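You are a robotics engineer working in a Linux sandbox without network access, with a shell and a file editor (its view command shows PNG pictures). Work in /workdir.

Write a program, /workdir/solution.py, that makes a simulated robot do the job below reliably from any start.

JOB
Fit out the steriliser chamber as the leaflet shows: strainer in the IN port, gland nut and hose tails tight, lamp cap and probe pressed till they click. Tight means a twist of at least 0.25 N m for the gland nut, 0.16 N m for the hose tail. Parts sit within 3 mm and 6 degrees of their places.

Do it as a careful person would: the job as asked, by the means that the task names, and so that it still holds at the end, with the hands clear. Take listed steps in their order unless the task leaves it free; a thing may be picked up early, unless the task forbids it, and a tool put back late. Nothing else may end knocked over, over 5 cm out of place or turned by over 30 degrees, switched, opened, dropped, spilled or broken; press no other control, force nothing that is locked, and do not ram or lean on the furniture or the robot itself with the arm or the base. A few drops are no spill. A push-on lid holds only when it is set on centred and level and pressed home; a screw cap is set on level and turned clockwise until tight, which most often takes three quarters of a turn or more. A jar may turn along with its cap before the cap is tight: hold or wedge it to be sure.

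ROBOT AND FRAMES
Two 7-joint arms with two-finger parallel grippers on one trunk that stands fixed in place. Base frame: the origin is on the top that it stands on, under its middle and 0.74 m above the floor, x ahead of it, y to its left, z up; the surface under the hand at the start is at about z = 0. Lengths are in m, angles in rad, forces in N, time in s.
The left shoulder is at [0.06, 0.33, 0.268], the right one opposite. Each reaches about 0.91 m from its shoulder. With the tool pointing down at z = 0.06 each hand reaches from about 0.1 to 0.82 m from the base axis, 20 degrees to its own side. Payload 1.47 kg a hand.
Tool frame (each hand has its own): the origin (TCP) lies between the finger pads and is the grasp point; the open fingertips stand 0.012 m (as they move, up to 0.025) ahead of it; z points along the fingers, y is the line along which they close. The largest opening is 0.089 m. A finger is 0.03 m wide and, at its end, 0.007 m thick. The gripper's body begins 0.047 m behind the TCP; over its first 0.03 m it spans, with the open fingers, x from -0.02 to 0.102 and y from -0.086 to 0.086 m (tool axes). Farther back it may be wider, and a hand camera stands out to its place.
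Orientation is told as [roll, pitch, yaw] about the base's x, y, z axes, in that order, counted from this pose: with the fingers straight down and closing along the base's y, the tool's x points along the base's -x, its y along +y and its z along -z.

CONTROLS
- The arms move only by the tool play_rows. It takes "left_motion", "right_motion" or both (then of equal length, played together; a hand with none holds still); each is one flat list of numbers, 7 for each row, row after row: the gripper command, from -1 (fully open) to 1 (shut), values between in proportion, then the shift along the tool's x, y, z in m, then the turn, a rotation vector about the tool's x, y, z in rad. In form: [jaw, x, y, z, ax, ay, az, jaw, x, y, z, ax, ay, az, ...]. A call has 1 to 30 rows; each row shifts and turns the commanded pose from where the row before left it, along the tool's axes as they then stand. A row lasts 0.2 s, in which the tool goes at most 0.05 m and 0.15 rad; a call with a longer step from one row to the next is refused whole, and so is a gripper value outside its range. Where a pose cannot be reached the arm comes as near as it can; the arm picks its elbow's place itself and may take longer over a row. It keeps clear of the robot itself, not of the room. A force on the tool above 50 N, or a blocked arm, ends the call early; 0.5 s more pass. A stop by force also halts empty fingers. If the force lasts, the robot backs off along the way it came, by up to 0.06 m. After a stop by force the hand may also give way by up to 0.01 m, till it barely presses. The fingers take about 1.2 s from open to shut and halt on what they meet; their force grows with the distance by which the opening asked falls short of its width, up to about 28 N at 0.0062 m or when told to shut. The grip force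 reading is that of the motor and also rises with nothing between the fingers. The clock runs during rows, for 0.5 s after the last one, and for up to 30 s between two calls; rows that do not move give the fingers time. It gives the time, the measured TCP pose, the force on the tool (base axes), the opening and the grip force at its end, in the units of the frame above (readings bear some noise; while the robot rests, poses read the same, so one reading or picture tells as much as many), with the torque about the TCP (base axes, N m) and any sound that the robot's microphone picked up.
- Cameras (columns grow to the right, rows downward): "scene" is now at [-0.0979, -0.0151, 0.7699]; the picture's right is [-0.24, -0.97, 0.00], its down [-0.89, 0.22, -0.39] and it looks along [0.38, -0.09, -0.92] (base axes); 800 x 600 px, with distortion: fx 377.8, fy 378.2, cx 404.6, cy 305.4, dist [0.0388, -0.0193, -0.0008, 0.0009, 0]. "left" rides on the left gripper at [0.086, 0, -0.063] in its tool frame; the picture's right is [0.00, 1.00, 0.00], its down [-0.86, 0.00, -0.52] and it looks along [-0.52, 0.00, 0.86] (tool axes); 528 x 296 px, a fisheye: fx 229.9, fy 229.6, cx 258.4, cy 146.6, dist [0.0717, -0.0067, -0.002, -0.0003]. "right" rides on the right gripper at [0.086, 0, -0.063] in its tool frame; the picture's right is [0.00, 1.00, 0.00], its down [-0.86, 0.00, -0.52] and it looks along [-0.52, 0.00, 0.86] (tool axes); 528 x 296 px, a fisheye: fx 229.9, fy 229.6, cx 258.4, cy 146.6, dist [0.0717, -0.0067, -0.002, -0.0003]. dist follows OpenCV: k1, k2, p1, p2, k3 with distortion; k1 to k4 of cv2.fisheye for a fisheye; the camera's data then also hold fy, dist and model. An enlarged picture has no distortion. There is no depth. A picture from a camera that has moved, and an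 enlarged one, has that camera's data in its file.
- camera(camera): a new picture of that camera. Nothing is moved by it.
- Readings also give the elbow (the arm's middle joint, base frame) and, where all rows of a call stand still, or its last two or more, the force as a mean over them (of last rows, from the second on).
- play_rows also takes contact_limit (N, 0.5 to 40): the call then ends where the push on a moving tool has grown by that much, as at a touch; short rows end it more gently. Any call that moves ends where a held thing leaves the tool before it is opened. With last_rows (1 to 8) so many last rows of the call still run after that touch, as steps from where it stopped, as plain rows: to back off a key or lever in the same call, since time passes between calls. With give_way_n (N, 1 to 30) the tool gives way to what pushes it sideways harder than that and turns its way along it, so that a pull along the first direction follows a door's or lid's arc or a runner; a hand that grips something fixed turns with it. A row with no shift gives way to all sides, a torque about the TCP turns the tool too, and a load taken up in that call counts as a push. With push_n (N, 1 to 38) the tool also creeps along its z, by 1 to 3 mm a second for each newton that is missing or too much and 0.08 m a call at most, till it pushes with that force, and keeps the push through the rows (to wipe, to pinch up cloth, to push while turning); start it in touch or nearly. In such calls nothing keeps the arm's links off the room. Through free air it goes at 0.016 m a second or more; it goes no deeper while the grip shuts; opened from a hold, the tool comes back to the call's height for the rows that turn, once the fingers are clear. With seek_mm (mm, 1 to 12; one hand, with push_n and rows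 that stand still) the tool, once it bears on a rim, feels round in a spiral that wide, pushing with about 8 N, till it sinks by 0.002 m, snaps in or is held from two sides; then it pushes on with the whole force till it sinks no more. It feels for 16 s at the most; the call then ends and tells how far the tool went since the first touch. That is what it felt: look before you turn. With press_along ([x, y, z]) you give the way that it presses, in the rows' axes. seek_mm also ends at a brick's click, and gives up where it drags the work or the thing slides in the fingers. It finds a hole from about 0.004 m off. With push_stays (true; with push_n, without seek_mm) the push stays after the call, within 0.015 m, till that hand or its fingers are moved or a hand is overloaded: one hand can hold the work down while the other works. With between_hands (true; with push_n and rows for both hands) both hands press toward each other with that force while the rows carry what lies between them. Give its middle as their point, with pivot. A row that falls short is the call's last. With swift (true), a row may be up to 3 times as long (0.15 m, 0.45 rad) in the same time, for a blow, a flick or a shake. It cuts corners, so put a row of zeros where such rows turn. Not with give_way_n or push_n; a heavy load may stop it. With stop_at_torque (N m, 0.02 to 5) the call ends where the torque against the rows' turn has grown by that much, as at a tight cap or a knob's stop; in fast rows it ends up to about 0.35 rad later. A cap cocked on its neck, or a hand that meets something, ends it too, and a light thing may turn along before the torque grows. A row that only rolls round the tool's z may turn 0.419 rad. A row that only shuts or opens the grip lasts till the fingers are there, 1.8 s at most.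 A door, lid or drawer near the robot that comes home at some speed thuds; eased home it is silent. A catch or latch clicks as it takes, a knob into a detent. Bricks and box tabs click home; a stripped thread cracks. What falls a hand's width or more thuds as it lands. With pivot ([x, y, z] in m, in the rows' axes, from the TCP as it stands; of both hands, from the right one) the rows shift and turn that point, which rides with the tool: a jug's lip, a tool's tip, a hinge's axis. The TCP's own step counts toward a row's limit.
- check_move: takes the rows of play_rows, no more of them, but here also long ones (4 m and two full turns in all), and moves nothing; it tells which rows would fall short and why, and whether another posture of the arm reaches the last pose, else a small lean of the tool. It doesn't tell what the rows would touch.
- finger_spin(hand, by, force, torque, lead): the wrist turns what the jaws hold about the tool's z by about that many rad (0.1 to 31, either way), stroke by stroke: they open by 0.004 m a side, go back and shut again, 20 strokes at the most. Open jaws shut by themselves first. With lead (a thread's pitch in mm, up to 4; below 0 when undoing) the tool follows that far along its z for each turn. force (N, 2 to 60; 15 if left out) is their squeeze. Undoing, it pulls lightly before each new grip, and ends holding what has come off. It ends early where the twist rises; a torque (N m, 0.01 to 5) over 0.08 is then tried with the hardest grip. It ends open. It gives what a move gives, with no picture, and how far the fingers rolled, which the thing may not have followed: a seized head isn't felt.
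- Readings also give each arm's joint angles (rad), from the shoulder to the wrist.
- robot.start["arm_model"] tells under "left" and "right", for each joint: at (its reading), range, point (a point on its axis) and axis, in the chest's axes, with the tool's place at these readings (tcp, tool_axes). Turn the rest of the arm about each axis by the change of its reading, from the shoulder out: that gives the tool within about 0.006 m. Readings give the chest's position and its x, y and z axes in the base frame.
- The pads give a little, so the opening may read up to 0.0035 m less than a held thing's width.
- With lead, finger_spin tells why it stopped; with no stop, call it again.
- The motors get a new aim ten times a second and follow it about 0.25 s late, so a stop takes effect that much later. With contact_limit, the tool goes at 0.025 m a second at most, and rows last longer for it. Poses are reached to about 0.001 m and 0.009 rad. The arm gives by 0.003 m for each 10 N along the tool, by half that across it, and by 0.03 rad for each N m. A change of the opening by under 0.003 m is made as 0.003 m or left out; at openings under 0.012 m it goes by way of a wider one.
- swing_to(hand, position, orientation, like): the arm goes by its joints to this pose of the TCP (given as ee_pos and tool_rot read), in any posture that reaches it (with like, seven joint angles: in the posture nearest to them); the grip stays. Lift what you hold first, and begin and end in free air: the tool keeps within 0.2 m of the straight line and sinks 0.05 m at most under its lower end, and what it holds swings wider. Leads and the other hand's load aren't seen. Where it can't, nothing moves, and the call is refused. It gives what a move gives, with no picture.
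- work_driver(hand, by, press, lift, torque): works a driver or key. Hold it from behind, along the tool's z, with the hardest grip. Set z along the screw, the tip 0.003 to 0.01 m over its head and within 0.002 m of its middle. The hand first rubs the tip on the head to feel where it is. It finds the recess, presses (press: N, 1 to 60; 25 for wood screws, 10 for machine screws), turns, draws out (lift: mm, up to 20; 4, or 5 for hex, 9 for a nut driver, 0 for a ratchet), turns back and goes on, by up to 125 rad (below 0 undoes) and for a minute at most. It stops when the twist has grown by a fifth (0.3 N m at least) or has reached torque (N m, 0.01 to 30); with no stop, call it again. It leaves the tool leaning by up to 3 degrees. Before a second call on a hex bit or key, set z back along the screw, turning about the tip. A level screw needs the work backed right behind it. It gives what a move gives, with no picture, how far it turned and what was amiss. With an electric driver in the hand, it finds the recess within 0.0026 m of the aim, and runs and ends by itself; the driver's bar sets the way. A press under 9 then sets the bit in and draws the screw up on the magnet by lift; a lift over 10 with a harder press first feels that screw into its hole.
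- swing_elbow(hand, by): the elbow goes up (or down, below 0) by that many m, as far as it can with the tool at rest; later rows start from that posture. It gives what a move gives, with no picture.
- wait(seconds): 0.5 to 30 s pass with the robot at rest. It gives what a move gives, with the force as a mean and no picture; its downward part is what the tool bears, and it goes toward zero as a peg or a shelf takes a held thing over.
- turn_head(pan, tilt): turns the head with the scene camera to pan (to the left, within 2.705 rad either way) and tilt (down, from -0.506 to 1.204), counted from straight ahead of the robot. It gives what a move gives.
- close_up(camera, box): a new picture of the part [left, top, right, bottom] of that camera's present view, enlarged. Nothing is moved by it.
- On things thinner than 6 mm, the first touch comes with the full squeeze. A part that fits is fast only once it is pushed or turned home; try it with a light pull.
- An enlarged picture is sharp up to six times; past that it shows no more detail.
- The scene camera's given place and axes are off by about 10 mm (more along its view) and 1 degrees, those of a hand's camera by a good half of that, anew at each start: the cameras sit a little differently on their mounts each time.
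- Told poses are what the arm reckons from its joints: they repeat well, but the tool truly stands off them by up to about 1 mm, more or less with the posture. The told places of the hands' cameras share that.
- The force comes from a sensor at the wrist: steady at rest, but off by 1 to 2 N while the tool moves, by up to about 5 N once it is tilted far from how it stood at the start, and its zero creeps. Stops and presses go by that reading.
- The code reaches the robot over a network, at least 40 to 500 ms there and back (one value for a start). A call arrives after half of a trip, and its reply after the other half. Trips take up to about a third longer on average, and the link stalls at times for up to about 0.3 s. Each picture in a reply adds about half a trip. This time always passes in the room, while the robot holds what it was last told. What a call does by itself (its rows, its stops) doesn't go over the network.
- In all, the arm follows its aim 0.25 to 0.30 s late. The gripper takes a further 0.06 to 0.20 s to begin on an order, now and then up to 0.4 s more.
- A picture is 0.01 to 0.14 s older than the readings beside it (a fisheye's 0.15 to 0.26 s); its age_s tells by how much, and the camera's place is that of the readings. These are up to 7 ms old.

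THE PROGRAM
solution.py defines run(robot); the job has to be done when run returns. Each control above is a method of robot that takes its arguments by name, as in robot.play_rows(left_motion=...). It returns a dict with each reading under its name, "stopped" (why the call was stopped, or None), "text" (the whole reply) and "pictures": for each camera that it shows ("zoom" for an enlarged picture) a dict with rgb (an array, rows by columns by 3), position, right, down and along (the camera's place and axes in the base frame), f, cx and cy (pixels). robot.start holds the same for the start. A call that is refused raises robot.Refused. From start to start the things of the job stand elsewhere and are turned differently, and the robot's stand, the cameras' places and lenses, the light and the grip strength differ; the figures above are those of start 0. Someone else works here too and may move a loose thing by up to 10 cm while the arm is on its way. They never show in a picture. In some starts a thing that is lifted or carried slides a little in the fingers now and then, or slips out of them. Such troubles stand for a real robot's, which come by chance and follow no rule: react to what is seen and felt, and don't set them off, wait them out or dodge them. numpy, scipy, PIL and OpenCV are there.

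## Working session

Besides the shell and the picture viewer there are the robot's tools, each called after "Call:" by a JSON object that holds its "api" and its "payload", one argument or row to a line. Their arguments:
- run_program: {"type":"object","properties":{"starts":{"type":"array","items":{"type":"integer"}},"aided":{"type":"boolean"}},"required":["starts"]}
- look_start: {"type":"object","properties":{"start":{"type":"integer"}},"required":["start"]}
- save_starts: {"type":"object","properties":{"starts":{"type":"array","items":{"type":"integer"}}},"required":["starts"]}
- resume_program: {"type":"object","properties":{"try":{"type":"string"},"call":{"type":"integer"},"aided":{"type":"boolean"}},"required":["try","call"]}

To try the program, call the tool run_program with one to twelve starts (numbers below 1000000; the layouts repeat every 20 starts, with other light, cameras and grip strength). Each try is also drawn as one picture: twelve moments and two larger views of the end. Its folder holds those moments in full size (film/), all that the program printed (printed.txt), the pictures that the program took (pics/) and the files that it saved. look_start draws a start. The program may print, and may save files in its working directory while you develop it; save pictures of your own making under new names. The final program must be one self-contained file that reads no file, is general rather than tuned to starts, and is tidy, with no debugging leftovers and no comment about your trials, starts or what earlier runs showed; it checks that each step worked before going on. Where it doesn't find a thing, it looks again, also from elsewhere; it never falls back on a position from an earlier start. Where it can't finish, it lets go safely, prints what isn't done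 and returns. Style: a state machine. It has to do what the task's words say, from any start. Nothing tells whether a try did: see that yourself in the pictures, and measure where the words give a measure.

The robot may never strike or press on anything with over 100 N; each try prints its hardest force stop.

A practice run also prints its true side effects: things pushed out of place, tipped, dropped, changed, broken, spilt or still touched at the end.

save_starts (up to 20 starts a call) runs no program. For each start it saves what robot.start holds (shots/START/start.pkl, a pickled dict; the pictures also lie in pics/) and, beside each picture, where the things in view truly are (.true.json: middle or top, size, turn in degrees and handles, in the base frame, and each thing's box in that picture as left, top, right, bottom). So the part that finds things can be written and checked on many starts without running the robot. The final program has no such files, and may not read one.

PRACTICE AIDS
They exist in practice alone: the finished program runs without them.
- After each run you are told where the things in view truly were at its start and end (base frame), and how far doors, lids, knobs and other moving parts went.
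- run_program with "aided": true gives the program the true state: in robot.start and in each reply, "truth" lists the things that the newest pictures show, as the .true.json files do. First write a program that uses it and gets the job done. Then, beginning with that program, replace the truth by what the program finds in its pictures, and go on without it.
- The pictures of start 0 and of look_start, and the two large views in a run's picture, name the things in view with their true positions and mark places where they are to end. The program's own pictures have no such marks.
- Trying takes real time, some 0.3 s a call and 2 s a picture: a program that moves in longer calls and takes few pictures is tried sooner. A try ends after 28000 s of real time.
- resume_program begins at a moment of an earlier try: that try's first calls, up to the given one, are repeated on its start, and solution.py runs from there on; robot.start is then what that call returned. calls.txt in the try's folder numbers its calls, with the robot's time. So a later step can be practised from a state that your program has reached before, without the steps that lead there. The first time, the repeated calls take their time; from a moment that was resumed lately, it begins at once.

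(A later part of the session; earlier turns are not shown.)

```bash
cd /workdir; cat src/l_job.py src/j_scout.py
```

```text
# ---------------------------------------------------------------- the job

class State(enum.Enum):
    LOOK_ROUND = enum.auto()
    CALIBRATE = enum.auto()
    FIND_PARTS = enum.auto()
    CHOOSE = enum.auto()
    TAKE = enum.auto()
    SHOVE = enum.auto()
    SET_DOWN = enum.auto()
    INSERT = enum.auto()
    SCREW = enum.auto()
    PRESS = enum.auto()
    CHECK = enum.auto()
    RECOVER = enum.auto()
    LEAVE = enum.auto()
    DONE = enum.auto()


class Job:
    """The state machine: each state is the method of that name, and returns the next state."""

    PATIENCE = 14       # setbacks and new plans for one step of the leaflet

    def __init__(self, robot):
        self.rig = Rig(robot)
        self.world = World(self.rig)
        self.planner = Planner(self.world)
        self.eyes = Eyes(self.world, self.planner)
        self.scout = Scout(self.world, self.eyes)
        self.hands = Hands(self.world, self.planner, self.eyes)
        self.calibrated = False
        self.crowded = None     # parts to be moved away before the chamber is built up beside them
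        self.plan = None        # how the part in work is to be moved
        self.moving = None      # that part
        self.arm = None         # the arm that did the latest work
        self.place = None       # where the part of this step went in, once it is in the chamber
        self.finished = False   # whether it has since been tightened or has clicked
        self.tries = 0

    @property
    def index(self):
        return next((i for i, part in enumerate(self.world.parts) if not part.fitted), None)

    @property
    def step(self):
        return STEPS[self.index]

    @property
    def part(self):
        return self.world.parts[self.index]

    def run(self, state=State.LOOK_ROUND):
        while state is not State.DONE:
            try:
                state = getattr(self, state.name.lower())()
            except (Setback, self.rig.robot.Refused, ValueError) as setback:
                print(f"{state.name}: {setback}")
                self.learn_from(state, setback)
                self.tries += 1
                state = State.RECOVER
            except OutOfTime:
                print(f"{state.name}: the time is up")
                state = State.LEAVE
            if self.tries > self.PATIENCE and state is not State.DONE:
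                state = State.LEAVE

    def learn_from(self, state, setback):
        """Makes the planner shy of the pose at which something went wrong."""
        reach = {State.TAKE: "take", State.SHOVE: "take", State.SET_DOWN: "put", State.INSERT: "put"}.get(state)
        if reach:
            cost = 20 if isinstance(setback, Unreachable) else 0.7
            self.planner.shunned.append((self.plan.arm, getattr(self.plan, reach).tool, cost))
        elif state in (State.SCREW, State.PRESS) and isinstance(setback, Unreachable):
            self.arm = self.rig.other(self.arm)

    def look_round(self):
        self.scout.look_round()
        return State.CALIBRATE

    def calibrate(self):
        for arm in self.rig.arms:
            self.eyes.calibrate(arm)
            self.world.park(arm)
        self.scout.calibrate()
        self.calibrated = True
        return State.FIND_PARTS

    def find_parts(self):
        if self.scout.find_parts(self.part):
            return State.CHOOSE
        self.tries += 3
        if self.part.kind in self.world.dropped:
            self.place = seat_of(self.step, self.arm.chamber)[:3, 3]    # it may be in the chamber after all
        raise Setback(f"the {self.part.kind.name} is not to be found")

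    def choose(self):
        if self.index is None:
            return State.LEAVE
        if self.part.frame is None:
            return State.FIND_PARTS
        if self.crowded is None:
            self.crowded = [part for part in self.world.parts[self.index + 1:]
                            if part.frame is not None and not part.in_block and self.planner.hemmed_in(part)]
        self.plan = None
        while self.crowded and not self.plan:
            self.moving = self.crowded[-1]
            if self.moving.frame is not None and not self.moving.moves and self.tries < 6:
                self.plan = self.planner.plan(self.moving)
            if not self.plan:
                self.crowded.pop()
        if not self.plan:
            self.moving, self.plan = self.part, self.planner.plan(self.part, self.step)
        if not self.plan:
            self.tries += 2
            self.planner.shunned.clear()
            raise Setback(f"there is no way to take the {self.part.kind.name}")
        self.arm = self.plan.arm
        return State.TAKE

    def take(self):
        if not self.hands.approach(self.moving, self.plan):
            self.tries += 1
            return State.CHOOSE
        if self.plan.shove is not None:
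            return State.SHOVE
        self.hands.take(self.moving, self.plan)
        return State.INSERT if self.plan.target.fits else State.SET_DOWN

    def shove(self):
        self.tries += 1
        self.hands.shove(self.moving, self.plan)
        return State.CHOOSE

    def set_down(self):
        self.hands.carry(self.arm, self.plan.put)
        self.hands.set_down(self.arm, self.plan.put)
        self.tries += self.moving.moves > 2
        return State.CHOOSE

    def insert(self):
        clicks = self.rig.clicks
        self.hands.carry(self.arm, self.plan.put)
        self.place = self.hands.insert(self.arm, self.step, self.plan.target.frames[0, 2, 3])
        self.finished = self.step.press and self.rig.clicks > clicks
        if self.step.torque:
            return State.SCREW
        self.hands.let_go(self.arm)
        return State.CHECK

    def screw(self):
        if not self.arm.part:
            self.hands.grip_in_place(self.arm, self.part)
        self.hands.screw(self.arm, self.step, self.part, self.place)
        self.finished = True
        return State.CHECK

    def press(self):
        self.tries += 2
        if self.step.press:
            self.finished = self.hands.click_home(self.arm, self.step, self.part)
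        elif self.step.kind is SEAL:
            self.hands.ease_on(self.arm, self.step, self.part)
        else:
            self.hands.nudge_down(self.arm, self.step, self.part)
        return State.CHECK

    def check(self):
        step, part = self.step, self.part
        self.world.park(self.rig.other(self.arm))
        part.frame = self.eyes.inspect_round(self.arm, step)
        if part.frame is None:
            self.place = None
            self.world.dropped[part.kind] = seat_of(step, self.world.chamber)[:3, 3]
            raise Setback(f"the {part.kind.name} is not in its place")
        seated = part.frame[2, 3] < step.home + 0.0025 and attitude(part.frame)[0] < 0.1
        if step.torque and not (self.finished and seated):
            self.tries += 4 * self.finished
            return State.SCREW
        if not self.finished and (step.press or not seated):
            return State.PRESS
        part.fitted, part.frame = True, seat_of(step, self.world.chamber)
        self.world.dropped.pop(part.kind, None)
        self.place, self.finished, self.tries = None, False, 0
        return State.CHOOSE

    def recover(self):
        self.free_the_hands()
        if not self.calibrated:
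            return State.LOOK_ROUND
        return State.FIND_PARTS if self.place is None else State.CHECK

    def free_the_hands(self):
        """Leaves what is held where it is safe, and draws the fingers up and away."""
        for arm in self.rig.arms:
            if arm.part and not arm.holding:
                self.world.dropped[arm.part.kind] = arm.tool[:3, 3]
                arm.part.frame = arm.part = None
            if arm.part and self.place is None:
                self.hands.put_back(arm, self.plan)
            if arm.part:
                self.hands.let_go(arm)
            if arm.tool[2, 3] < 0.2:
                arm.grip(max(arm.opening, arm.width + 0.008))
                feel_to(arm, shifted(arm.aim, UP * 0.06), 10, 0.005)

    def leave(self):
        self.rig.deadline = np.inf
        for action in (self.free_the_hands, self.scout.clear_the_view):
            try:
                action()
            except (Setback, self.rig.robot.Refused) as setback:
                print(f"LEAVE: {setback}")
        undone = [step.name for step, part in zip(STEPS, self.world.parts) if not part.fitted]
        print("Not done: " + "; ".join(undone) if undone else "The chamber is fitted out.")
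        return State.DONE


def run(robot):
    Job(robot).run()


# ---------------------------------------------------------------- finding things on the table

CELL = 0.003
TABLE_X, TABLE_Y = np.arange(-0.09, 0.7, CELL), np.arange(-0.75, 0.55, CELL)
TABLE = grid(TABLE_X, TABLE_Y, [0.0])
COARSE, COARSE_SHAPE = grid(TABLE_X[::3], TABLE_Y[::3], [0.0]), (len(TABLE_X[::3]), -1)


def peaks(view, image, height, size, count):
    """Places on the table over which an image of the view is strongest, in patches of about that size."""
    chart = view.at(image, TABLE + UP * height).reshape(len(TABLE_X), -1)
    chart = ndimage.gaussian_filter(chart, size / 3 / CELL)
    tops = np.flatnonzero((chart == ndimage.maximum_filter(chart, int(size / CELL) | 1)) & (chart > 0.06))
    return TABLE[tops[np.argsort(-chart.flat[tops])[:count]]]


def find_standing(view, solids, places, yaws, reach, step, colour=None):
    """A large thing that stands within reach of one of the places; returns its pose and how well it is seen there."""
    frames = [standing([*place[:2], yaw]) for place in places for yaw in yaws]
    if not frames:
        return None, 0.0
    core = 0.1 * solids[0].frame[:3, 3] + 0.9 * solids[0].skin(0.03)

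    def tinted(trials):
        return sample(view.likeness(colour), view.project(apply(trials, core))).mean(-1) if colour else np.ones(len(trials))
    found = sweep(view, solids, frames, spread_over(*reach, 0, step=step), step, 2.5 * step, tinted)[0]
    values, _ = refine([(view, solids, lambda v: inverse(view.frame) @ standing(v))], [*found[:2, 3], yaw_of(found)],
                       vec(0.02, 0.02, 0.1), [2 * step, step, 0.003], 0.005)
    found, relative = standing(values), inverse(view.frame) @ standing(values)
    return found, Outline(view, solids, relative, 0.005).agreement(relative[None], 0.002)[0] * tinted(found[None])[0]


class Scout:
    """Finds the things on the table, with the scene camera and, where that is not enough, with the hands' cameras."""

    def __init__(self, world, eyes):
        self.world, self.rig, self.eyes = world, world.rig, eyes

    def clear_the_view(self):
        for arm in self.rig.arms:
            self.world.park(arm)
        return [solid for arm in self.rig.arms for solid in self.world.arm_solids(arm, arm.joints)[:4]]

    def look_round(self):
        """A first look, which is exact enough to move the arms over the table."""
        world, rig = self.world, self.rig
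        world.scenery = [box((0, 900), (-700, 600), (0, 150)), box((450, 900), (-500, 400), (0, 275))]
        self.clear_the_view()
        for pan in (0.0, -0.25, 0.25):
            rig.call("turn_head", pan=pan, tilt=1.1)
            view = rig.look()
            world.leaflet, leaflet = find_standing(view, LEAFLET, [(0.6, -0.05)], np.arange(-7, 8) * 0.04, (0.2, 0.33), 0.006)
            world.chamber, chamber = find_standing(view.behind(placed(LEAFLET, world.leaflet)), CHAMBER, [(0.32, -0.03)],
                                                   np.arange(-3, 4) * 0.06, (0.17, 0.3), 0.005)
            if min(leaflet, chamber) > RECOGNISED:
                rig.calibration.white = white_of(view, world.chamber)
                self.find_boxes(view)
                world.scenery += [box((0, 900), (-700, 600), (0, 50))]
                if world.block is not None:
                    world.scenery += placed([box((-110, 110), (-35, 35), (0, 130))], world.block)
                return
        raise Setback("the chamber and its leaflet are not to be seen")

    def calibrate(self):
        """Finds how the scene camera sits, from the chamber whose place the hands have measured."""
        chamber = self.world.chamber
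        self.rig.calibration = Calibration()
        view = self.rig.look(chamber[:3, 3] + UP * 0.04, 0.15)
        found = sweep(view, CHAMBER, [chamber], spread_over(0.054, 0.054, 0, step=0.003), 0.003, 0.004)[0]
        values, _ = refine([(view, CHAMBER, lambda v: inverse(view.told @ nudge(v)) @ chamber)],
                           np.r_[(chamber - found)[:3, 3] @ view.frame[:3, :3], 0, 0, 0], np.repeat([0.012, 0.017], 3),
                           [0.005, 0.003, 0.002, 0.001], prior=np.zeros(6))
        view.frame = view.told @ nudge(values)
        self.rig.calibration = Calibration(nudge(values), white_of(view, chamber))
        leaflet = self.world.leaflet
        self.world.leaflet, _ = find_standing(self.rig.look(), LEAFLET, [leaflet[:2, 3]],
                                              yaw_of(leaflet) + np.arange(-2, 3) * 0.03, (0.06, 0.06), 0.004)

    def find_boxes(self, view):
        """The wooden block and the carton."""
        view = view.behind(placed(LEAFLET, self.world.leaflet))
        brown = view.likeness(BROWN) * (1 - view.covered(view.blockers))
        yaws = np.arange(0, np.pi, 0.07)
        carton, score = find_standing(view, CARTON, peaks(view, brown, 0.08, 0.15, 2), yaws, (0.06, 0.06), 0.006, BROWN)
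        self.world.scenery = placed(CARTON, carton) if score > RECOGNISED else []
        view = view.behind(self.world.scenery)
        brown *= 1 - cv2.dilate(view.covered(self.world.scenery), np.ones((15, 15)))
        block, score = find_standing(view, BLOCK, peaks(view, brown, 0.028, 0.1, 3), yaws, (0.04, 0.04), 0.004, BROWN)
        self.world.block = block if score > RECOGNISED else None

    def sight(self, view, kinds):
        """All that looks like one of these kinds of part in an enlarged picture."""
        world, edges = self.world, view.tensor()[..., 0]
        busy = np.minimum(3 * cv2.GaussianBlur(edges / (edges + 4), (0, 0), 4), 1) * (1 - view.covered(view.blockers))
        sightings = []
        for kind in kinds:
            if kind.hole and world.block is not None:
                for spot in apply(world.block, np.array([[kind.hole, 0, 0.006], [-kind.hole, 0, 0.006]])):
                    if view.visible(spot[None] + UP * kind.height)[0]:
                        sightings.append(recognise(view.behind(placed(BLOCK, world.block)), kind, [kind.resting(spot)], 0.004))
            if not kind.hole or kind in world.dropped:
                for spot in peaks(view, view.likeness(kind.colour) * busy, kind.radius, kind.width, 4):
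                    spot[2] = world.floor(spot)
                    frames = kind.rests(spot, [LEVEL] if kind.hole else None)
                    sightings.append(recognise(view, kind, frames, 0.01 + kind.height / 4))
        view.filtered.clear()
        fixed = world.upright_things()
        return [sighting for sighting in sightings if sighting.score > 0.6 * RECOGNISED
                and nearest(apply(sighting.frame, sighting.kind.core)[None], fixed)[0] > -0.004]

    @staticmethod
    def assign(sightings, parts):
        """Gives each part the best sighting of its kind, and no place to two parts."""
        chosen = {}
        for sighting in sorted(sightings, key=lambda sighting: -sighting.score):
            waiting = [part for part in parts if part.kind is sighting.kind and part not in chosen]
            if waiting and not any(length((sighting.middle - other.middle)[:2]) < 0.7 * (sighting.kind.radius + other.kind.radius)
                                   for other in chosen.values()):
                chosen[waiting[0]] = sighting
        for part in parts:
            part.frame = chosen[part].frame if part in chosen else None
        return chosen

    def overview(self):
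        """Enlarged pictures of the whole table from the scene camera and from the parked hands."""
        world, rig = self.world, self.rig
        arms = self.clear_the_view()
        for arm in rig.arms:
            arm.grip(FULL_OPENING)
        self.find_boxes(rig.look())
        views = [rig.look(spot, 0.19).behind(arms) for spot in grid([0.12, 0.42], [-0.5, -0.23, 0.04, 0.31], [0.0])]
        views += [arm.look(vec(x, 0.5 * arm.chain.side, 0), 0.15) for arm in rig.arms for x in (0.07, 0.28)]
        return [view.behind(world.upright_things()) for view in views]

    def look_over(self, spot):
        """A picture of a spot from a hand above it, as steeply as can be, or None."""
        spot, fixed = vec(*spot[:2], self.world.floor(spot) + 0.008), self.world.upright_things()
        for tilt in (-0.3, 0.0, 0.3):
            options = [(reach, arm) for arm in self.rig.arms
                       if (reach := self.eyes.vantage(arm, spot, SPINS[::2], [tilt], 0.32, fixed))]
            for reach, arm in sorted(options, key=lambda option: option[0].cost):
                try:
                    self.world.park(self.rig.other(arm))
                    self.world.travel(arm, reach.tool, reach.joints)
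                    return arm.look(spot, 0.11).behind(fixed)
                except Unreachable:
                    continue
        return None

    def chart(self, views):
        """Notes where something else than the mat shows; returns how much each place calls for a closer look."""
        seen, bare = np.zeros((2, len(COARSE)), bool)
        solids = self.world.things()
        for view in views:
            visible = view.behind(solids).visible(COARSE)
            seen |= visible
            bare |= visible & (view.at(view.likeness(MAT), COARSE) > 0.3)
            view.filtered.clear()
        foreign = ndimage.binary_opening((seen & ~bare).reshape(COARSE_SHAPE), np.ones((2, 2))).ravel()
        self.world.foreign = COARSE[foreign]
        free = np.min([solid.distance(COARSE + UP * 0.015) for solid in solids], 0) > 0
        within = (np.abs(COARSE[:, 0] - 0.28) < 0.3) & (np.abs(COARSE[:, 1] + 0.1) < 0.55) & (COARSE[:, 0] < self.reach_x())
        likely = 1 + sum(10 * np.exp(-(length((COARSE - place)[:, :2]) / 0.12) ** 2) for place in self.world.dropped.values())
        return np.where(seen, 0.01, 1.0) * free * within * ~foreign * likely

    def reach_x(self):
        """Nothing lies behind the leaflet."""
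        across = (COARSE - self.world.leaflet[:3, 3]) @ self.world.leaflet[:3, 1]
        return np.where(np.abs(across) < 0.25, self.world.leaflet[0, 3] - 0.09, np.inf)

    def find_parts(self, needed):
        """Finds all loose parts, and searches on for the needed one; tells whether that one was found."""
        parts = [part for part in self.world.parts if not part.fitted]
        kinds = list(dict.fromkeys(part.kind for part in parts))
        views = self.overview()
        sightings = [sighting for view in views for sighting in self.sight(view, kinds)]
        chosen = self.assign(sightings, parts)
        calling = self.chart(views)
        for looks in range(20):
            doubtful = [sighting for sighting in chosen.values() if sighting.score < CERTAIN and not sighting.close]
            if doubtful:
                spot = doubtful[0].middle
            elif len(chosen) < len(parts) and (needed not in chosen or looks < 5):
                spot = COARSE[(ndimage.gaussian_filter(calling.reshape(COARSE_SHAPE), 4).ravel() * calling ** 0.5).argmax()]
            else:
                break
            view, apart = self.look_over(spot), length((COARSE - spot)[:, :2])
            calling[(apart < 0.03) | (apart < 0.1) & (view.visible(COARSE + UP * 0.015) if view else True)] *= 0.005
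            closer = self.sight(view, kinds) if view else doubtful[:1]
            for sighting in closer:
                sighting.close = True
            sightings = [sighting for sighting in sightings if not doubtful or length(sighting.middle - spot) > 0.03]
            sightings += [sighting for sighting in closer if sighting.score > RECOGNISED]
            chosen = self.assign(sightings, parts)
        return needed in chosen
```

```bash
cd /workdir; grep -E "INSPECT" runs/043_start8/log.txt | cut -c1-170 | head -70
```

```text
INSPECT sleeve seal 0.57 0.94 (array([ 0.7, -0.3,  9.1]), array([34., 43.])) true ([0.372, -0.119, 0.117], np.float64(8.0), 33)
INSPECT sleeve seal 0.61 0.78 (array([-0.3, -0.1,  3.9]), array([  14., -109.])) true ([0.37, -0.12, 0.114], np.float64(5.0), 14)
INSPECT sleeve seal 0.57 0.69 (array([0.9, 0.6, 0.6]), array([   1., -177.])) true ([0.37, -0.119, 0.109], np.float64(0.0), 0)
INSPECT sleeve seal 0.57 0.94 (array([0.8, 0.1, 9. ]), array([33., 97.])) true ([0.37, -0.118, 0.117], np.float64(8.0), 32)
INSPECT sleeve seal 0.6 0.69 (array([ 0.3, -0.4, -0.7]), array([   0., -111.])) true ([0.37, -0.12, 0.109], np.float64(0.0), 0)
INSPECT sleeve seal 0.62 0.67 (array([ 1. , -0.6, -0.6]), array([  2., -79.])) true ([0.371, -0.12, 0.109], np.float64(0.0), 0)
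INSPECT sleeve seal 0.63 0.67 (array([-0.7, -0.6, -0.4]), array([  2., -94.])) true ([0.369, -0.12, 0.109], np.float64(0.0), 0)
INSPECT sleeve seal 0.61 0.92 (array([-0.4, -0.3,  7.7]), array([ 25., -14.])) true ([0.371, -0.12, 0.117], np.float64(8.0), 27)
INSPECT sleeve seal 0.69 0.92 (array([-0.1,  0.1, -0.2]), array([  1., -63.])) true ([0.37, -0.12, 0.109], np.float64(0.0), 0)
INSPECT sleeve seal 0.58 0.9 (array([0.3, 0.5, 8.5]), array([33., 61.])) true ([0.371, -0.117, 0.117], np.float64(8.0), 32)
INSPECT sleeve seal 0.54 0.91 (array([0.7, 0.3, 5.9]), array([15., 85.])) true ([0.371, -0.118, 0.117], np.float64(8.0), 24)
INSPECT sleeve seal 0.65 1.0 (array([ 0.9, -0.2,  8.4]), array([30., 84.])) true ([0.371, -0.118, 0.117], np.float64(8.0), 26)
INSPECT sleeve seal 0.59 0.62 (array([-0.1,  0.3,  0.2]), array([   2., -144.])) true ([0.37, -0.12, 0.109], np.float64(0.0), 0)
INSPECT sleeve seal 0.59 0.94 (array([-0.5, -1.4,  6.6]), array([ 25., 166.])) true ([0.368, -0.119, 0.117], np.float64(8.0), 27)
INSPECT sleeve seal 0.57 0.9 (array([ 0.6, -1.5,  7.4]), array([ 26., 169.])) true ([0.369, -0.12, 0.117], np.float64(8.0), 27)
INSPECT sleeve seal 0.62 0.68 (array([ 1.1, -0.6, -0.8]), array([  1., -61.])) true ([0.37, -0.12, 0.109], np.float64(0.0), 0)
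INSPECT sleeve seal 0.64 0.83 (array([ 1.6, -0.2,  7.8]), array([ 33., -31.])) true ([0.372, -0.121, 0.117], np.float64(8.0), 32)
INSPECT sleeve seal 0.66 0.98 (array([ 1.1, -0.7, -0.6]), array([  1., -62.])) true ([0.37, -0.12, 0.109], np.float64(0.0), 0)
INSPECT sleeve seal 0.64 0.92 (array([ 1.4, -0.9,  8.6]), array([ 37., -16.])) true ([0.373, -0.121, 0.118], np.float64(9.0), 37)
INSPECT sleeve seal 0.62 0.97 (array([ 1.9, -1. ,  9.7]), array([ 36., -34.])) true ([0.373, -0.122, 0.118], np.float64(9.0), 35)
INSPECT sleeve seal 0.63 1.0 (array([0.7, 0.2, 8.1]), array([ 24., 140.])) true ([0.369, -0.119, 0.117], np.float64(8.0), 28)
INSPECT sleeve seal 0.62 0.69 (array([ 0.7,  0.2, -0.5]), array([  1., -77.])) true ([0.37, -0.12, 0.109], np.float64(0.0), 0)
INSPECT sleeve seal 0.62 0.69 (array([ 0.1, -0.1, -0. ]), array([  2., -55.])) true ([0.37, -0.12, 0.109], np.float64(0.0), 0)
INSPECT sleeve seal 0.59 0.88 (array([ 0.8, -0.6,  7.2]), array([26., 48.])) true ([0.371, -0.119, 0.117], np.float64(8.0), 26)
INSPECT sleeve seal 0.62 0.68 (array([-0.2, -0.5, -0.6]), array([   2., -109.])) true ([0.37, -0.12, 0.109], np.float64(0.0), 0)
INSPECT sleeve seal 0.61 0.92 (array([-0.7, -1.2,  6.5]), array([ 25., 164.])) true ([0.368, -0.119, 0.117], np.float64(8.0), 27)
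INSPECT sleeve seal 0.6 0.88 (array([-0.4, -1.3,  6.6]), array([ 26., 164.])) true ([0.368, -0.119, 0.117], np.float64(8.0), 27)
INSPECT sleeve seal 0.6 0.88 (array([ 0.6, -1.6,  6.7]), array([ 26., 165.])) true ([0.369, -0.12, 0.117], np.float64(8.0), 26)
INSPECT sleeve seal 0.6 0.89 (array([ 1.1, -1.2,  6.7]), array([ 21., 150.])) true ([0.37, -0.12, 0.116], np.float64(7.0), 20)
INSPECT sleeve seal 0.61 0.72 (array([ 1.3, -1.4, -0.9]), array([  1., -79.])) true ([0.372, -0.121, 0.109], np.float64(0.0), 0)
INSPECT sleeve seal 0.62 0.92 (array([-0. , -0.4,  8.8]), array([ 33., 147.])) true ([0.368, -0.119, 0.117], np.float64(8.0), 32)
INSPECT sleeve seal 0.63 0.68 (array([ 0.1,  0.1, -0.2]), array([  2., -60.])) true ([0.37, -0.12, 0.109], np.float64(0.0), 0)
INSPECT sleeve seal 0.7 0.86 (array([ 0.8, -0.3,  7.4]), array([  21., -135.])) true ([0.369, -0.121, 0.116], np.float64(7.0), 20)
INSPECT sleeve seal 0.65 0.93 (array([-0. , -0.5, -0.3]), array([   2., -108.])) true ([0.37, -0.121, 0.109], np.float64(0.0), 0)
```

```bash
cd /workdir; cat src/f_rig.py src/g_world.py
```

```text
# ---------------------------------------------------------------- the robot

class Setback(Exception):
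    """Something did not work; the step may be tried again."""


class Unreachable(Setback):
    """The arm did not get where it was sent."""


class OutOfTime(Exception):
    """The job has taken far longer than it should."""


class Rig:
    """The robot with its latest readings."""

    def __init__(self, robot):
        self.robot = robot
        self.readings = dict(robot.start)
        self.settled = True
        self.clicks = 0
        self.deadline = 3000.0              # by the robot's clock
        self.calibration = Calibration()    # of the scene camera
        self.overview = None
        self.arms = [Arm(self, hand) for hand in HANDS]

    def call(self, control, **arguments):
        if self.readings["time"] > self.deadline:
            raise OutOfTime
        reply = getattr(self.robot, control)(**arguments)
        self.readings.update(reply)
        self.clicks += any(sound in str(reply.get("heard")) for sound in ("snap", "click"))
        if control in ("play_rows", "swing_to", "turn_head"):
            self.settled = False
        return reply

    def settle(self):
        if not self.settled:
            self.call("wait", seconds=0.5)
            self.settled = True

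    def picture(self, camera, region=None):
        self.settle()
        if region is None:
            return self.call("camera", camera=camera)["pictures"][camera]
        return self.call("close_up", camera=camera, box=region)["pictures"]["zoom"]

    def look(self, points=None, margin=0.0):
        """A picture from the scene camera, enlarged round the points if there are any."""
        region = None
        if points is not None:
            region = region_round(View(self.overview, told_pose(self.overview), self.calibration), np.atleast_2d(points), margin)
        picture = self.picture("scene", region)
        if region is None:
            self.overview = picture
        return View(picture, told_pose(picture), self.calibration)

    def other(self, arm):
        return self.arms[arm is self.arms[0]]


def region_round(view, points, margin):
    """The part of a view that holds the points with a margin in m round them, or None."""
    pixels = view.project(points)
    if not view.shows(pixels.mean(0), 4):
        return None
    border = margin * view.focal[0] / length(points - view.eye).min()
    half = max((np.ptp(pixels, axis=0) / 2 + border).max(), view.size[0] / 20)
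    middle = (pixels.min(0) + pixels.max(0)) / 2
    return [int(v) for v in (*np.maximum(middle - half, 0), *np.minimum(middle + half, view.size))]


class Arm:
    """One arm with its hand, its camera and the pose that it was last told to take."""

    def __init__(self, rig, hand):
        self.rig, self.hand = rig, hand
        self.chain = Chain(hand, rig.readings)
        self.lens = rig.readings["pictures"][hand]
        self.calibration = Calibration()
        self.chamber = None     # the chamber's pose as this arm reckons it
        self.aim = self.tool
        self.opening = FULL_OPENING
        self.part = None        # what it holds
        self.hold = None        # that part's pose in the tool frame

    def reading(self, name):
        return np.array(self.rig.readings[f"{self.hand}_{name}"], float)

    @property
    def tool(self):
        return pose(self.reading("ee_pos"), Rotation.from_euler("xyz", self.reading("tool_rot")).as_matrix() @ FINGERS_DOWN)

    @property
    def joints(self):
        return self.reading("joint angles")

    @property
    def width(self):
        return float(self.reading("grip_width"))

    @property
    def force(self):
        return self.reading("contact_force")

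    @property
    def twist(self):
        """The torque with which a thing resists being turned clockwise, seen from above."""
        return float(self.reading("wrist_torque")[2])

    @property
    def holding(self):
        """Whether its part is still between the fingers; the soft seal shows only in their force."""
        if self.part.kind is SEAL:
            return self.reading("finger_force") > 1
        return self.width > self.part.kind.span(inverse(self.hold)) - 0.004

    def rows_to(self, goal, step, angle):
        """Rows that lead straight from the present aim to the goal."""
        shift = goal[:3, 3] - self.aim[:3, 3]
        rotvec = rotvec_of(self.aim[:3, :3].T @ goal[:3, :3])
        count = int(max(length(shift) / step, length(rotvec) / angle)) + 1
        return [np.r_[shift / count @ self.aim[:3, :3] @ turn(rotvec * i / count), rotvec / count] for i in range(count)]

    def motion(self, rows):
        jaw = float(np.clip(1 - 2 * self.opening / FULL_OPENING, -1, 1))
        return {f"{self.hand}_motion": [float(value) for row in rows for value in (jaw, *row)]}

    def play(self, rows, **options):
        """Plays the rows; returns why they were stopped, or None."""
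        for first in range(0, len(rows), 30):
            stopped = self.rig.call("play_rows", **self.motion(rows[first:first + 30]), **options)["stopped"]
            if stopped:
                return stopped
        return None

    def glide(self, goal, step=0.03, angle=0.12, **options):
        """Goes straight to the goal; returns why it was stopped short of it, or None."""
        begin = self.aim
        stopped = self.play(self.rows_to(goal, step, angle), **options)
        self.aim = goal
        if stopped and "measured" in stopped:
            self.aim = self.tool
        elif stopped:
            way = np.r_[goal[:3, 3] - begin[:3, 3], 0.05 * rotvec_of(goal[:3, :3] @ begin[:3, :3].T)]
            gone = np.r_[self.tool[:3, 3] - begin[:3, 3], 0.05 * rotvec_of(self.tool[:3, :3] @ begin[:3, :3].T)]
            way *= gone @ way / (way @ way + 1e-12)
            self.aim = pose(begin[:3, 3] + way[:3], turn(way[3:] / 0.05) @ begin[:3, :3])
        if not same_pose(self.aim, self.tool, 0.002 + 0.0008 * length(self.force), 0.04):
            self.aim = self.tool
        return stopped

    def move(self, goal, **options):
        """Goes straight to the goal through free air."""
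        for _ in range(2):
            stopped = self.glide(goal, **options)
            if stopped:
                raise Setback(f"the {self.hand} hand {stopped}")
            if self.aim is goal:
                return
        if not same_pose(goal, self.tool, 0.005, 0.06):
            raise Unreachable(f"the {self.hand} hand fell short")

    def can_glide(self, goal):
        reply = self.rig.call("check_move", **self.motion(self.rows_to(goal, 0.04, 0.4)))
        return "short by" not in reply["text"]

    def swing(self, goal, joints):
        orientation = Rotation.from_matrix(goal[:3, :3] @ FINGERS_DOWN).as_euler("xyz")
        try:
            stopped = self.rig.call("swing_to", hand=self.hand, position=goal[:3, 3].tolist(),
                                    orientation=orientation.tolist(), like=joints.tolist())["stopped"]
        except self.rig.robot.Refused as refusal:
            raise Unreachable(f"the {self.hand} arm cannot swing there: {refusal}")
        self.aim = goal
        if stopped or not same_pose(goal, self.tool, 0.01, 0.06):
            self.aim = self.tool
            raise (Setback if stopped else Unreachable)(f"the {self.hand} arm's swing fell short: {stopped}")

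    def grip(self, opening):
        opening = float(np.clip(opening, 0, FULL_OPENING))
        if abs(opening - self.opening) > 0.001:
            self.opening = opening
            self.play([np.zeros(6)])

    def look(self, points=None, margin=0.0):
        """A picture from the hand's camera, enlarged round the points if there are any."""
        region = None
        if points is not None:
            region = region_round(View(self.lens, self.aim @ CAMERA_MOUNT, self.calibration), np.atleast_2d(points), margin)
        picture = self.rig.picture(self.hand, region)
        tool = pose(self.tool[:3, 3], (told_pose(picture) @ inverse(CAMERA_MOUNT))[:3, :3])
        view = View(picture, tool @ CAMERA_MOUNT, self.calibration)
        view.tool = tool
        view.blockers = placed(finger_solids(self.width) + hand_solids(self.width)[:4], tool)
        return view


def same_pose(a, b, distance, angle):
    return length(a[:3, 3] - b[:3, 3]) < distance and length(rotvec_of(a[:3, :3] @ b[:3, :3].T)) < angle


# ---------------------------------------------------------------- the table and the ways across it

LINK_RADII = (0.07, 0.07, 0.06, 0.05)
# Points of the hand, each with the distance that the robot keeps between it and the axis of the arm's foot.
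HAND_POINTS = np.array([[0, 0, 0, 0.112], [0, 0, -0.1, 0.125], [0, 0, -0.2, 0.165], [0.092, 0, -0.08, 0.095],
                        [0, 0.06, -0.05, 0.095], [0, -0.06, -0.05, 0.095]])


@functools.cache
def hand_cloud(millimetres):
    """Points on the fingertips, and on the rest of the hand."""
    opening = millimetres / 1000
    tips = np.vstack([solid.skin(0.005) for solid in finger_solids(opening)])
    rest = np.vstack([solid.skin(0.014) for solid in hand_solids(opening) + CAMERA_SOLIDS])
    return tips[tips[:, 2] > -0.01], rest


def load_cloud(kind, hold):
    return apply(hold, np.vstack([solid.skin(0.008) for solid in kind.solids]))


def nearest(points, solids):
    """For each set of points, the least distance to any of the solids, told up to 0.03 m."""
    middles = points.mean(1)
    reach = length(points - middles[:, None]).max(1) + 0.03
    gaps = np.full(len(points), 0.03)
    for solid in solids:
        near = solid.distance(middles) < reach
        if near.any():
            gaps[near] = np.minimum(gaps[near], solid.distance(points[near]).min(1))
    return gaps


class World:
    """Where things are, as far as they have been seen."""

    def __init__(self, rig):
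        self.rig = rig
        self.chamber = self.leaflet = self.block = None
        self.scenery = []
        self.foreign = np.zeros((0, 3))     # places where there is no bare mat
        self.dropped = {}                   # where a kind of part was missed, until it is fitted
        self.parts = [Part(step.kind) for step in STEPS]
        self.stand = MAST + [s for arm in rig.arms for s in placed(ARM_FOOT, pose(arm.chain.shoulder * [1, 1, 0]))]

    def things(self, without=None):
        """All that stands on the table, but for one part."""
        solids = self.stand + self.scenery
        for shape, frame in [(CHAMBER, self.chamber), (LEAFLET, self.leaflet), (BLOCK, self.block),
                             *((part.kind.solids, part.frame) for part in self.parts if part is not without)]:
            if frame is not None:
                solids += placed(shape, frame)
        return solids

    def upright_things(self):
        """The fixed things that a loose part cannot lie on."""
        fitted = [solid for part in self.parts if part.fitted for solid in placed(part.kind.solids, part.frame)]
        return self.stand + self.scenery + placed(LEAFLET, self.leaflet) + placed(CHAMBER[1:], self.chamber) + fitted

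    def floor(self, spot):
        """The height of the surface at a spot: that of the chamber's plate, of the block or of the table."""
        for solid, frame in ((CHAMBER[0], self.chamber), (BLOCK[0], self.block)):
            if frame is not None and solid.at(frame).distance(vec(*spot[:2], solid.half[2])) < 0:
                return 2 * solid.half[2]
        return 0.0

    @staticmethod
    def arm_solids(arm, joints):
        tools, points, _ = arm.chain.forward(joints)
        corners = points[0, [1, 2, 3, 4, 6]]
        links = [rod(a - unit(b - a) * 0.04, b + unit(b - a) * 0.04, radius)
                 for a, b, radius in zip(corners[:-1], corners[1:], LINK_RADII)]
        return links + placed([box((-60, 112), (-90, 90), (-160, 25))], tools[0])

    def leeway(self, arm, corners, tools):
        """How much farther the arm stays from the other's shoulder and from its own foot than the robot demands."""
        corners = np.concatenate([corners[:, 2:], tools[:, None, :3, 3]], 1)
        points = np.linspace(corners[:, :-1], corners[:, 1:], 6, axis=1).reshape(len(tools), -1, 1, 3)
        shoulder = self.rig.other(arm).chain.shoulder
        across = length(points - np.linspace(shoulder, shoulder * [0.3, 0.8, 1] + UP * 0.18, 4)).min((1, 2)) - 0.205
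        hand = apply(tools, HAND_POINTS[:, :3])
        demanded = HAND_POINTS[:, 3] - 0.014 * np.clip((0.053 - hand[..., 2]) / 0.025, 0, 1)
        foot = (length(hand[..., :2] - arm.chain.shoulder[:2]) - demanded).min(1)
        return np.minimum(np.minimum(across, foot), 0.03)

    @staticmethod
    def room_for_hand(tools, opening, solids, load=None):
        """The room left round the fingertips, and round the rest of the hand."""
        tips, rest = hand_cloud(round(1000 * opening))
        tips, rest = apply(tools, tips if load is None else np.vstack([tips, load])), apply(tools, rest)
        return np.array([np.where(tips[..., 2].min(1) > 0.0003, nearest(tips, solids), -1),
                         np.minimum(nearest(rest, solids), rest[..., 2].min(1))])

    def clearance(self, arm, tools, joints, opening, solids, load=None):
        """The room left round the fingertips, round the rest of the hand and round the links."""
        corners = arm.chain.forward(joints)[1][:, [1, 2, 3, 4, 6]]
        others = [s for s in solids if length(s.frame[:2, 3] - arm.chain.shoulder[:2]) > 0.09]
        links = self.leeway(arm, corners, tools)
        for i, radius in enumerate(LINK_RADII):
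            points = np.linspace(corners[:, i], corners[:, i + 1], 8, axis=1)
            gaps = [solid.distance(points).min(1) for solid in others] + [points[..., 2].min(1)]
            links = np.minimum(links, np.min(gaps, 0) - radius)
        return *self.room_for_hand(tools, opening, solids, load), links

    def route(self, arm, begin, end, opening, solids, load=None, barred=()):
        """The quickest chain of (pose, posture) from begin to end that keeps well clear of the solids, or None."""

        def room(postures):
            tools = arm.chain.forward(postures)[0]
            return np.min(self.clearance(arm, tools, postures, opening, solids, load), 0)

        def free(first, last):
            postures = np.linspace(first, last, int(np.abs(last - first).max() / 0.05) + 3)
            gaps = room(postures)
            places = arm.chain.forward(postures)[0][:, :3, 3]
            from_ends = length(places[:, None] - places[[0, -1]])
            return (gaps >= np.minimum((gaps[[0, -1]] - 0.002 + 0.15 * from_ends).min(1), 0.018)).all()

        stops = [begin, end, *self.waypoints(arm, begin, end)]
        postures = np.array([posture for _, posture in stops])
        times = np.abs(postures[:, None] - postures).max(2) + 1.2
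        times[2:][room(postures[2:]) < 0.015] = np.inf
        for leg in barred:
            times[np.ix_(*[np.abs(postures - posture).max(1) < 0.2 for posture in leg])] = np.inf
        tested = set()
        while True:
            total, before = dijkstra(times, indices=0, return_predecessors=True)
            if np.isinf(total[1]):
                return None
            path = [1]
            while path[0]:
                path.insert(0, before[path[0]])
            for leg in zip(path[:-1], path[1:]):
                if leg not in tested and not free(*postures[list(leg)]):
                    times[leg] = np.inf
                    break
                tested.add(leg)
            else:
                return [stops[i] for i in path[1:]]

    @staticmethod
    def waypoints(arm, begin, end):
        """Poses above both ends of a journey, and postures with the hand drawn in."""
        stops = []
        for frame, posture in (begin, end):
            frames = shifted(frame, np.outer([0.04, 0.1, 0.18, 0.28], UP))
            solutions, margins = arm.chain.solve(frames, posture)
            stops += [stop for *stop, margin in zip(frames, solutions, margins) if margin > 0.02]
        for share in (0, 0.5, 1):
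            between = begin[1] + share * (end[1] - begin[1])
            for lean, elbow, wrist in ((-0.45, 2.3, 1.3), (-0.1, 1.7, 1.54)):
                posture = vec(between[0], lean, 0, elbow, 0, wrist, between[6])
                stops.append((arm.chain.forward(posture)[0][0], posture))
        return stops

    def travel(self, arm, goal, joints):
        """Takes the arm to the goal by a free route, and by another where the robot refuses that."""
        other, barred = self.rig.other(arm), []
        solids = self.things(arm.part) + self.arm_solids(other, other.joints)
        load = arm.part and load_cloud(arm.part.kind, arm.hold)
        while len(barred) < 3:
            stops = self.route(arm, (arm.aim, arm.joints), (goal, joints), max(arm.opening, arm.width), solids, load, barred)
            if not stops:
                break
            try:
                for frame, posture in stops:
                    self.go(arm, frame, posture)
                return
            except Unreachable:
                barred.append((arm.joints, posture))
        raise Unreachable(f"no free way for the {arm.hand} arm")

    def go(self, arm, frame, posture):
        if np.abs(posture - arm.joints).max() < 0.7 and length((frame - arm.aim)[:2, 3]) < 0.015 and arm.can_glide(frame):
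            arm.move(frame)
            return
        for leg in self.legs(arm, arm.joints, posture)[:-1]:
            arm.swing(arm.chain.forward(leg)[0][0], leg)
        arm.swing(frame, posture)

    def legs(self, arm, first, last):
        """Cuts a swing that would bow far from the straight line, so that it runs as foreseen."""
        places = arm.chain.forward(np.linspace(first, last, 21))[0][:, :3, 3]
        bow = length(places - np.linspace(places[0], places[-1], 21)).max()
        if bow < 0.15 and places[:, 2].min() > places[[0, -1], 2].min() - 0.035:
            return [last]
        return self.legs(arm, first, (first + last) / 2) + self.legs(arm, (first + last) / 2, last)

    @staticmethod
    def parking(arm):
        """Out to the arm's own side, with its camera on the table round its foot."""
        bearing = arm.chain.side * 1.05
        frame = pose(arm.chain.shoulder + [0.36 * math.cos(bearing), 0.36 * math.sin(bearing), 0.05],
                     tool_rotation(bearing + np.pi))
        return frame, arm.chain.solve(frame)[0][0]

    def park(self, arm):
        frame, joints = self.parking(arm)
        if not same_pose(arm.aim, frame, 0.01, 0.1):
            self.travel(arm, frame, joints)
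```

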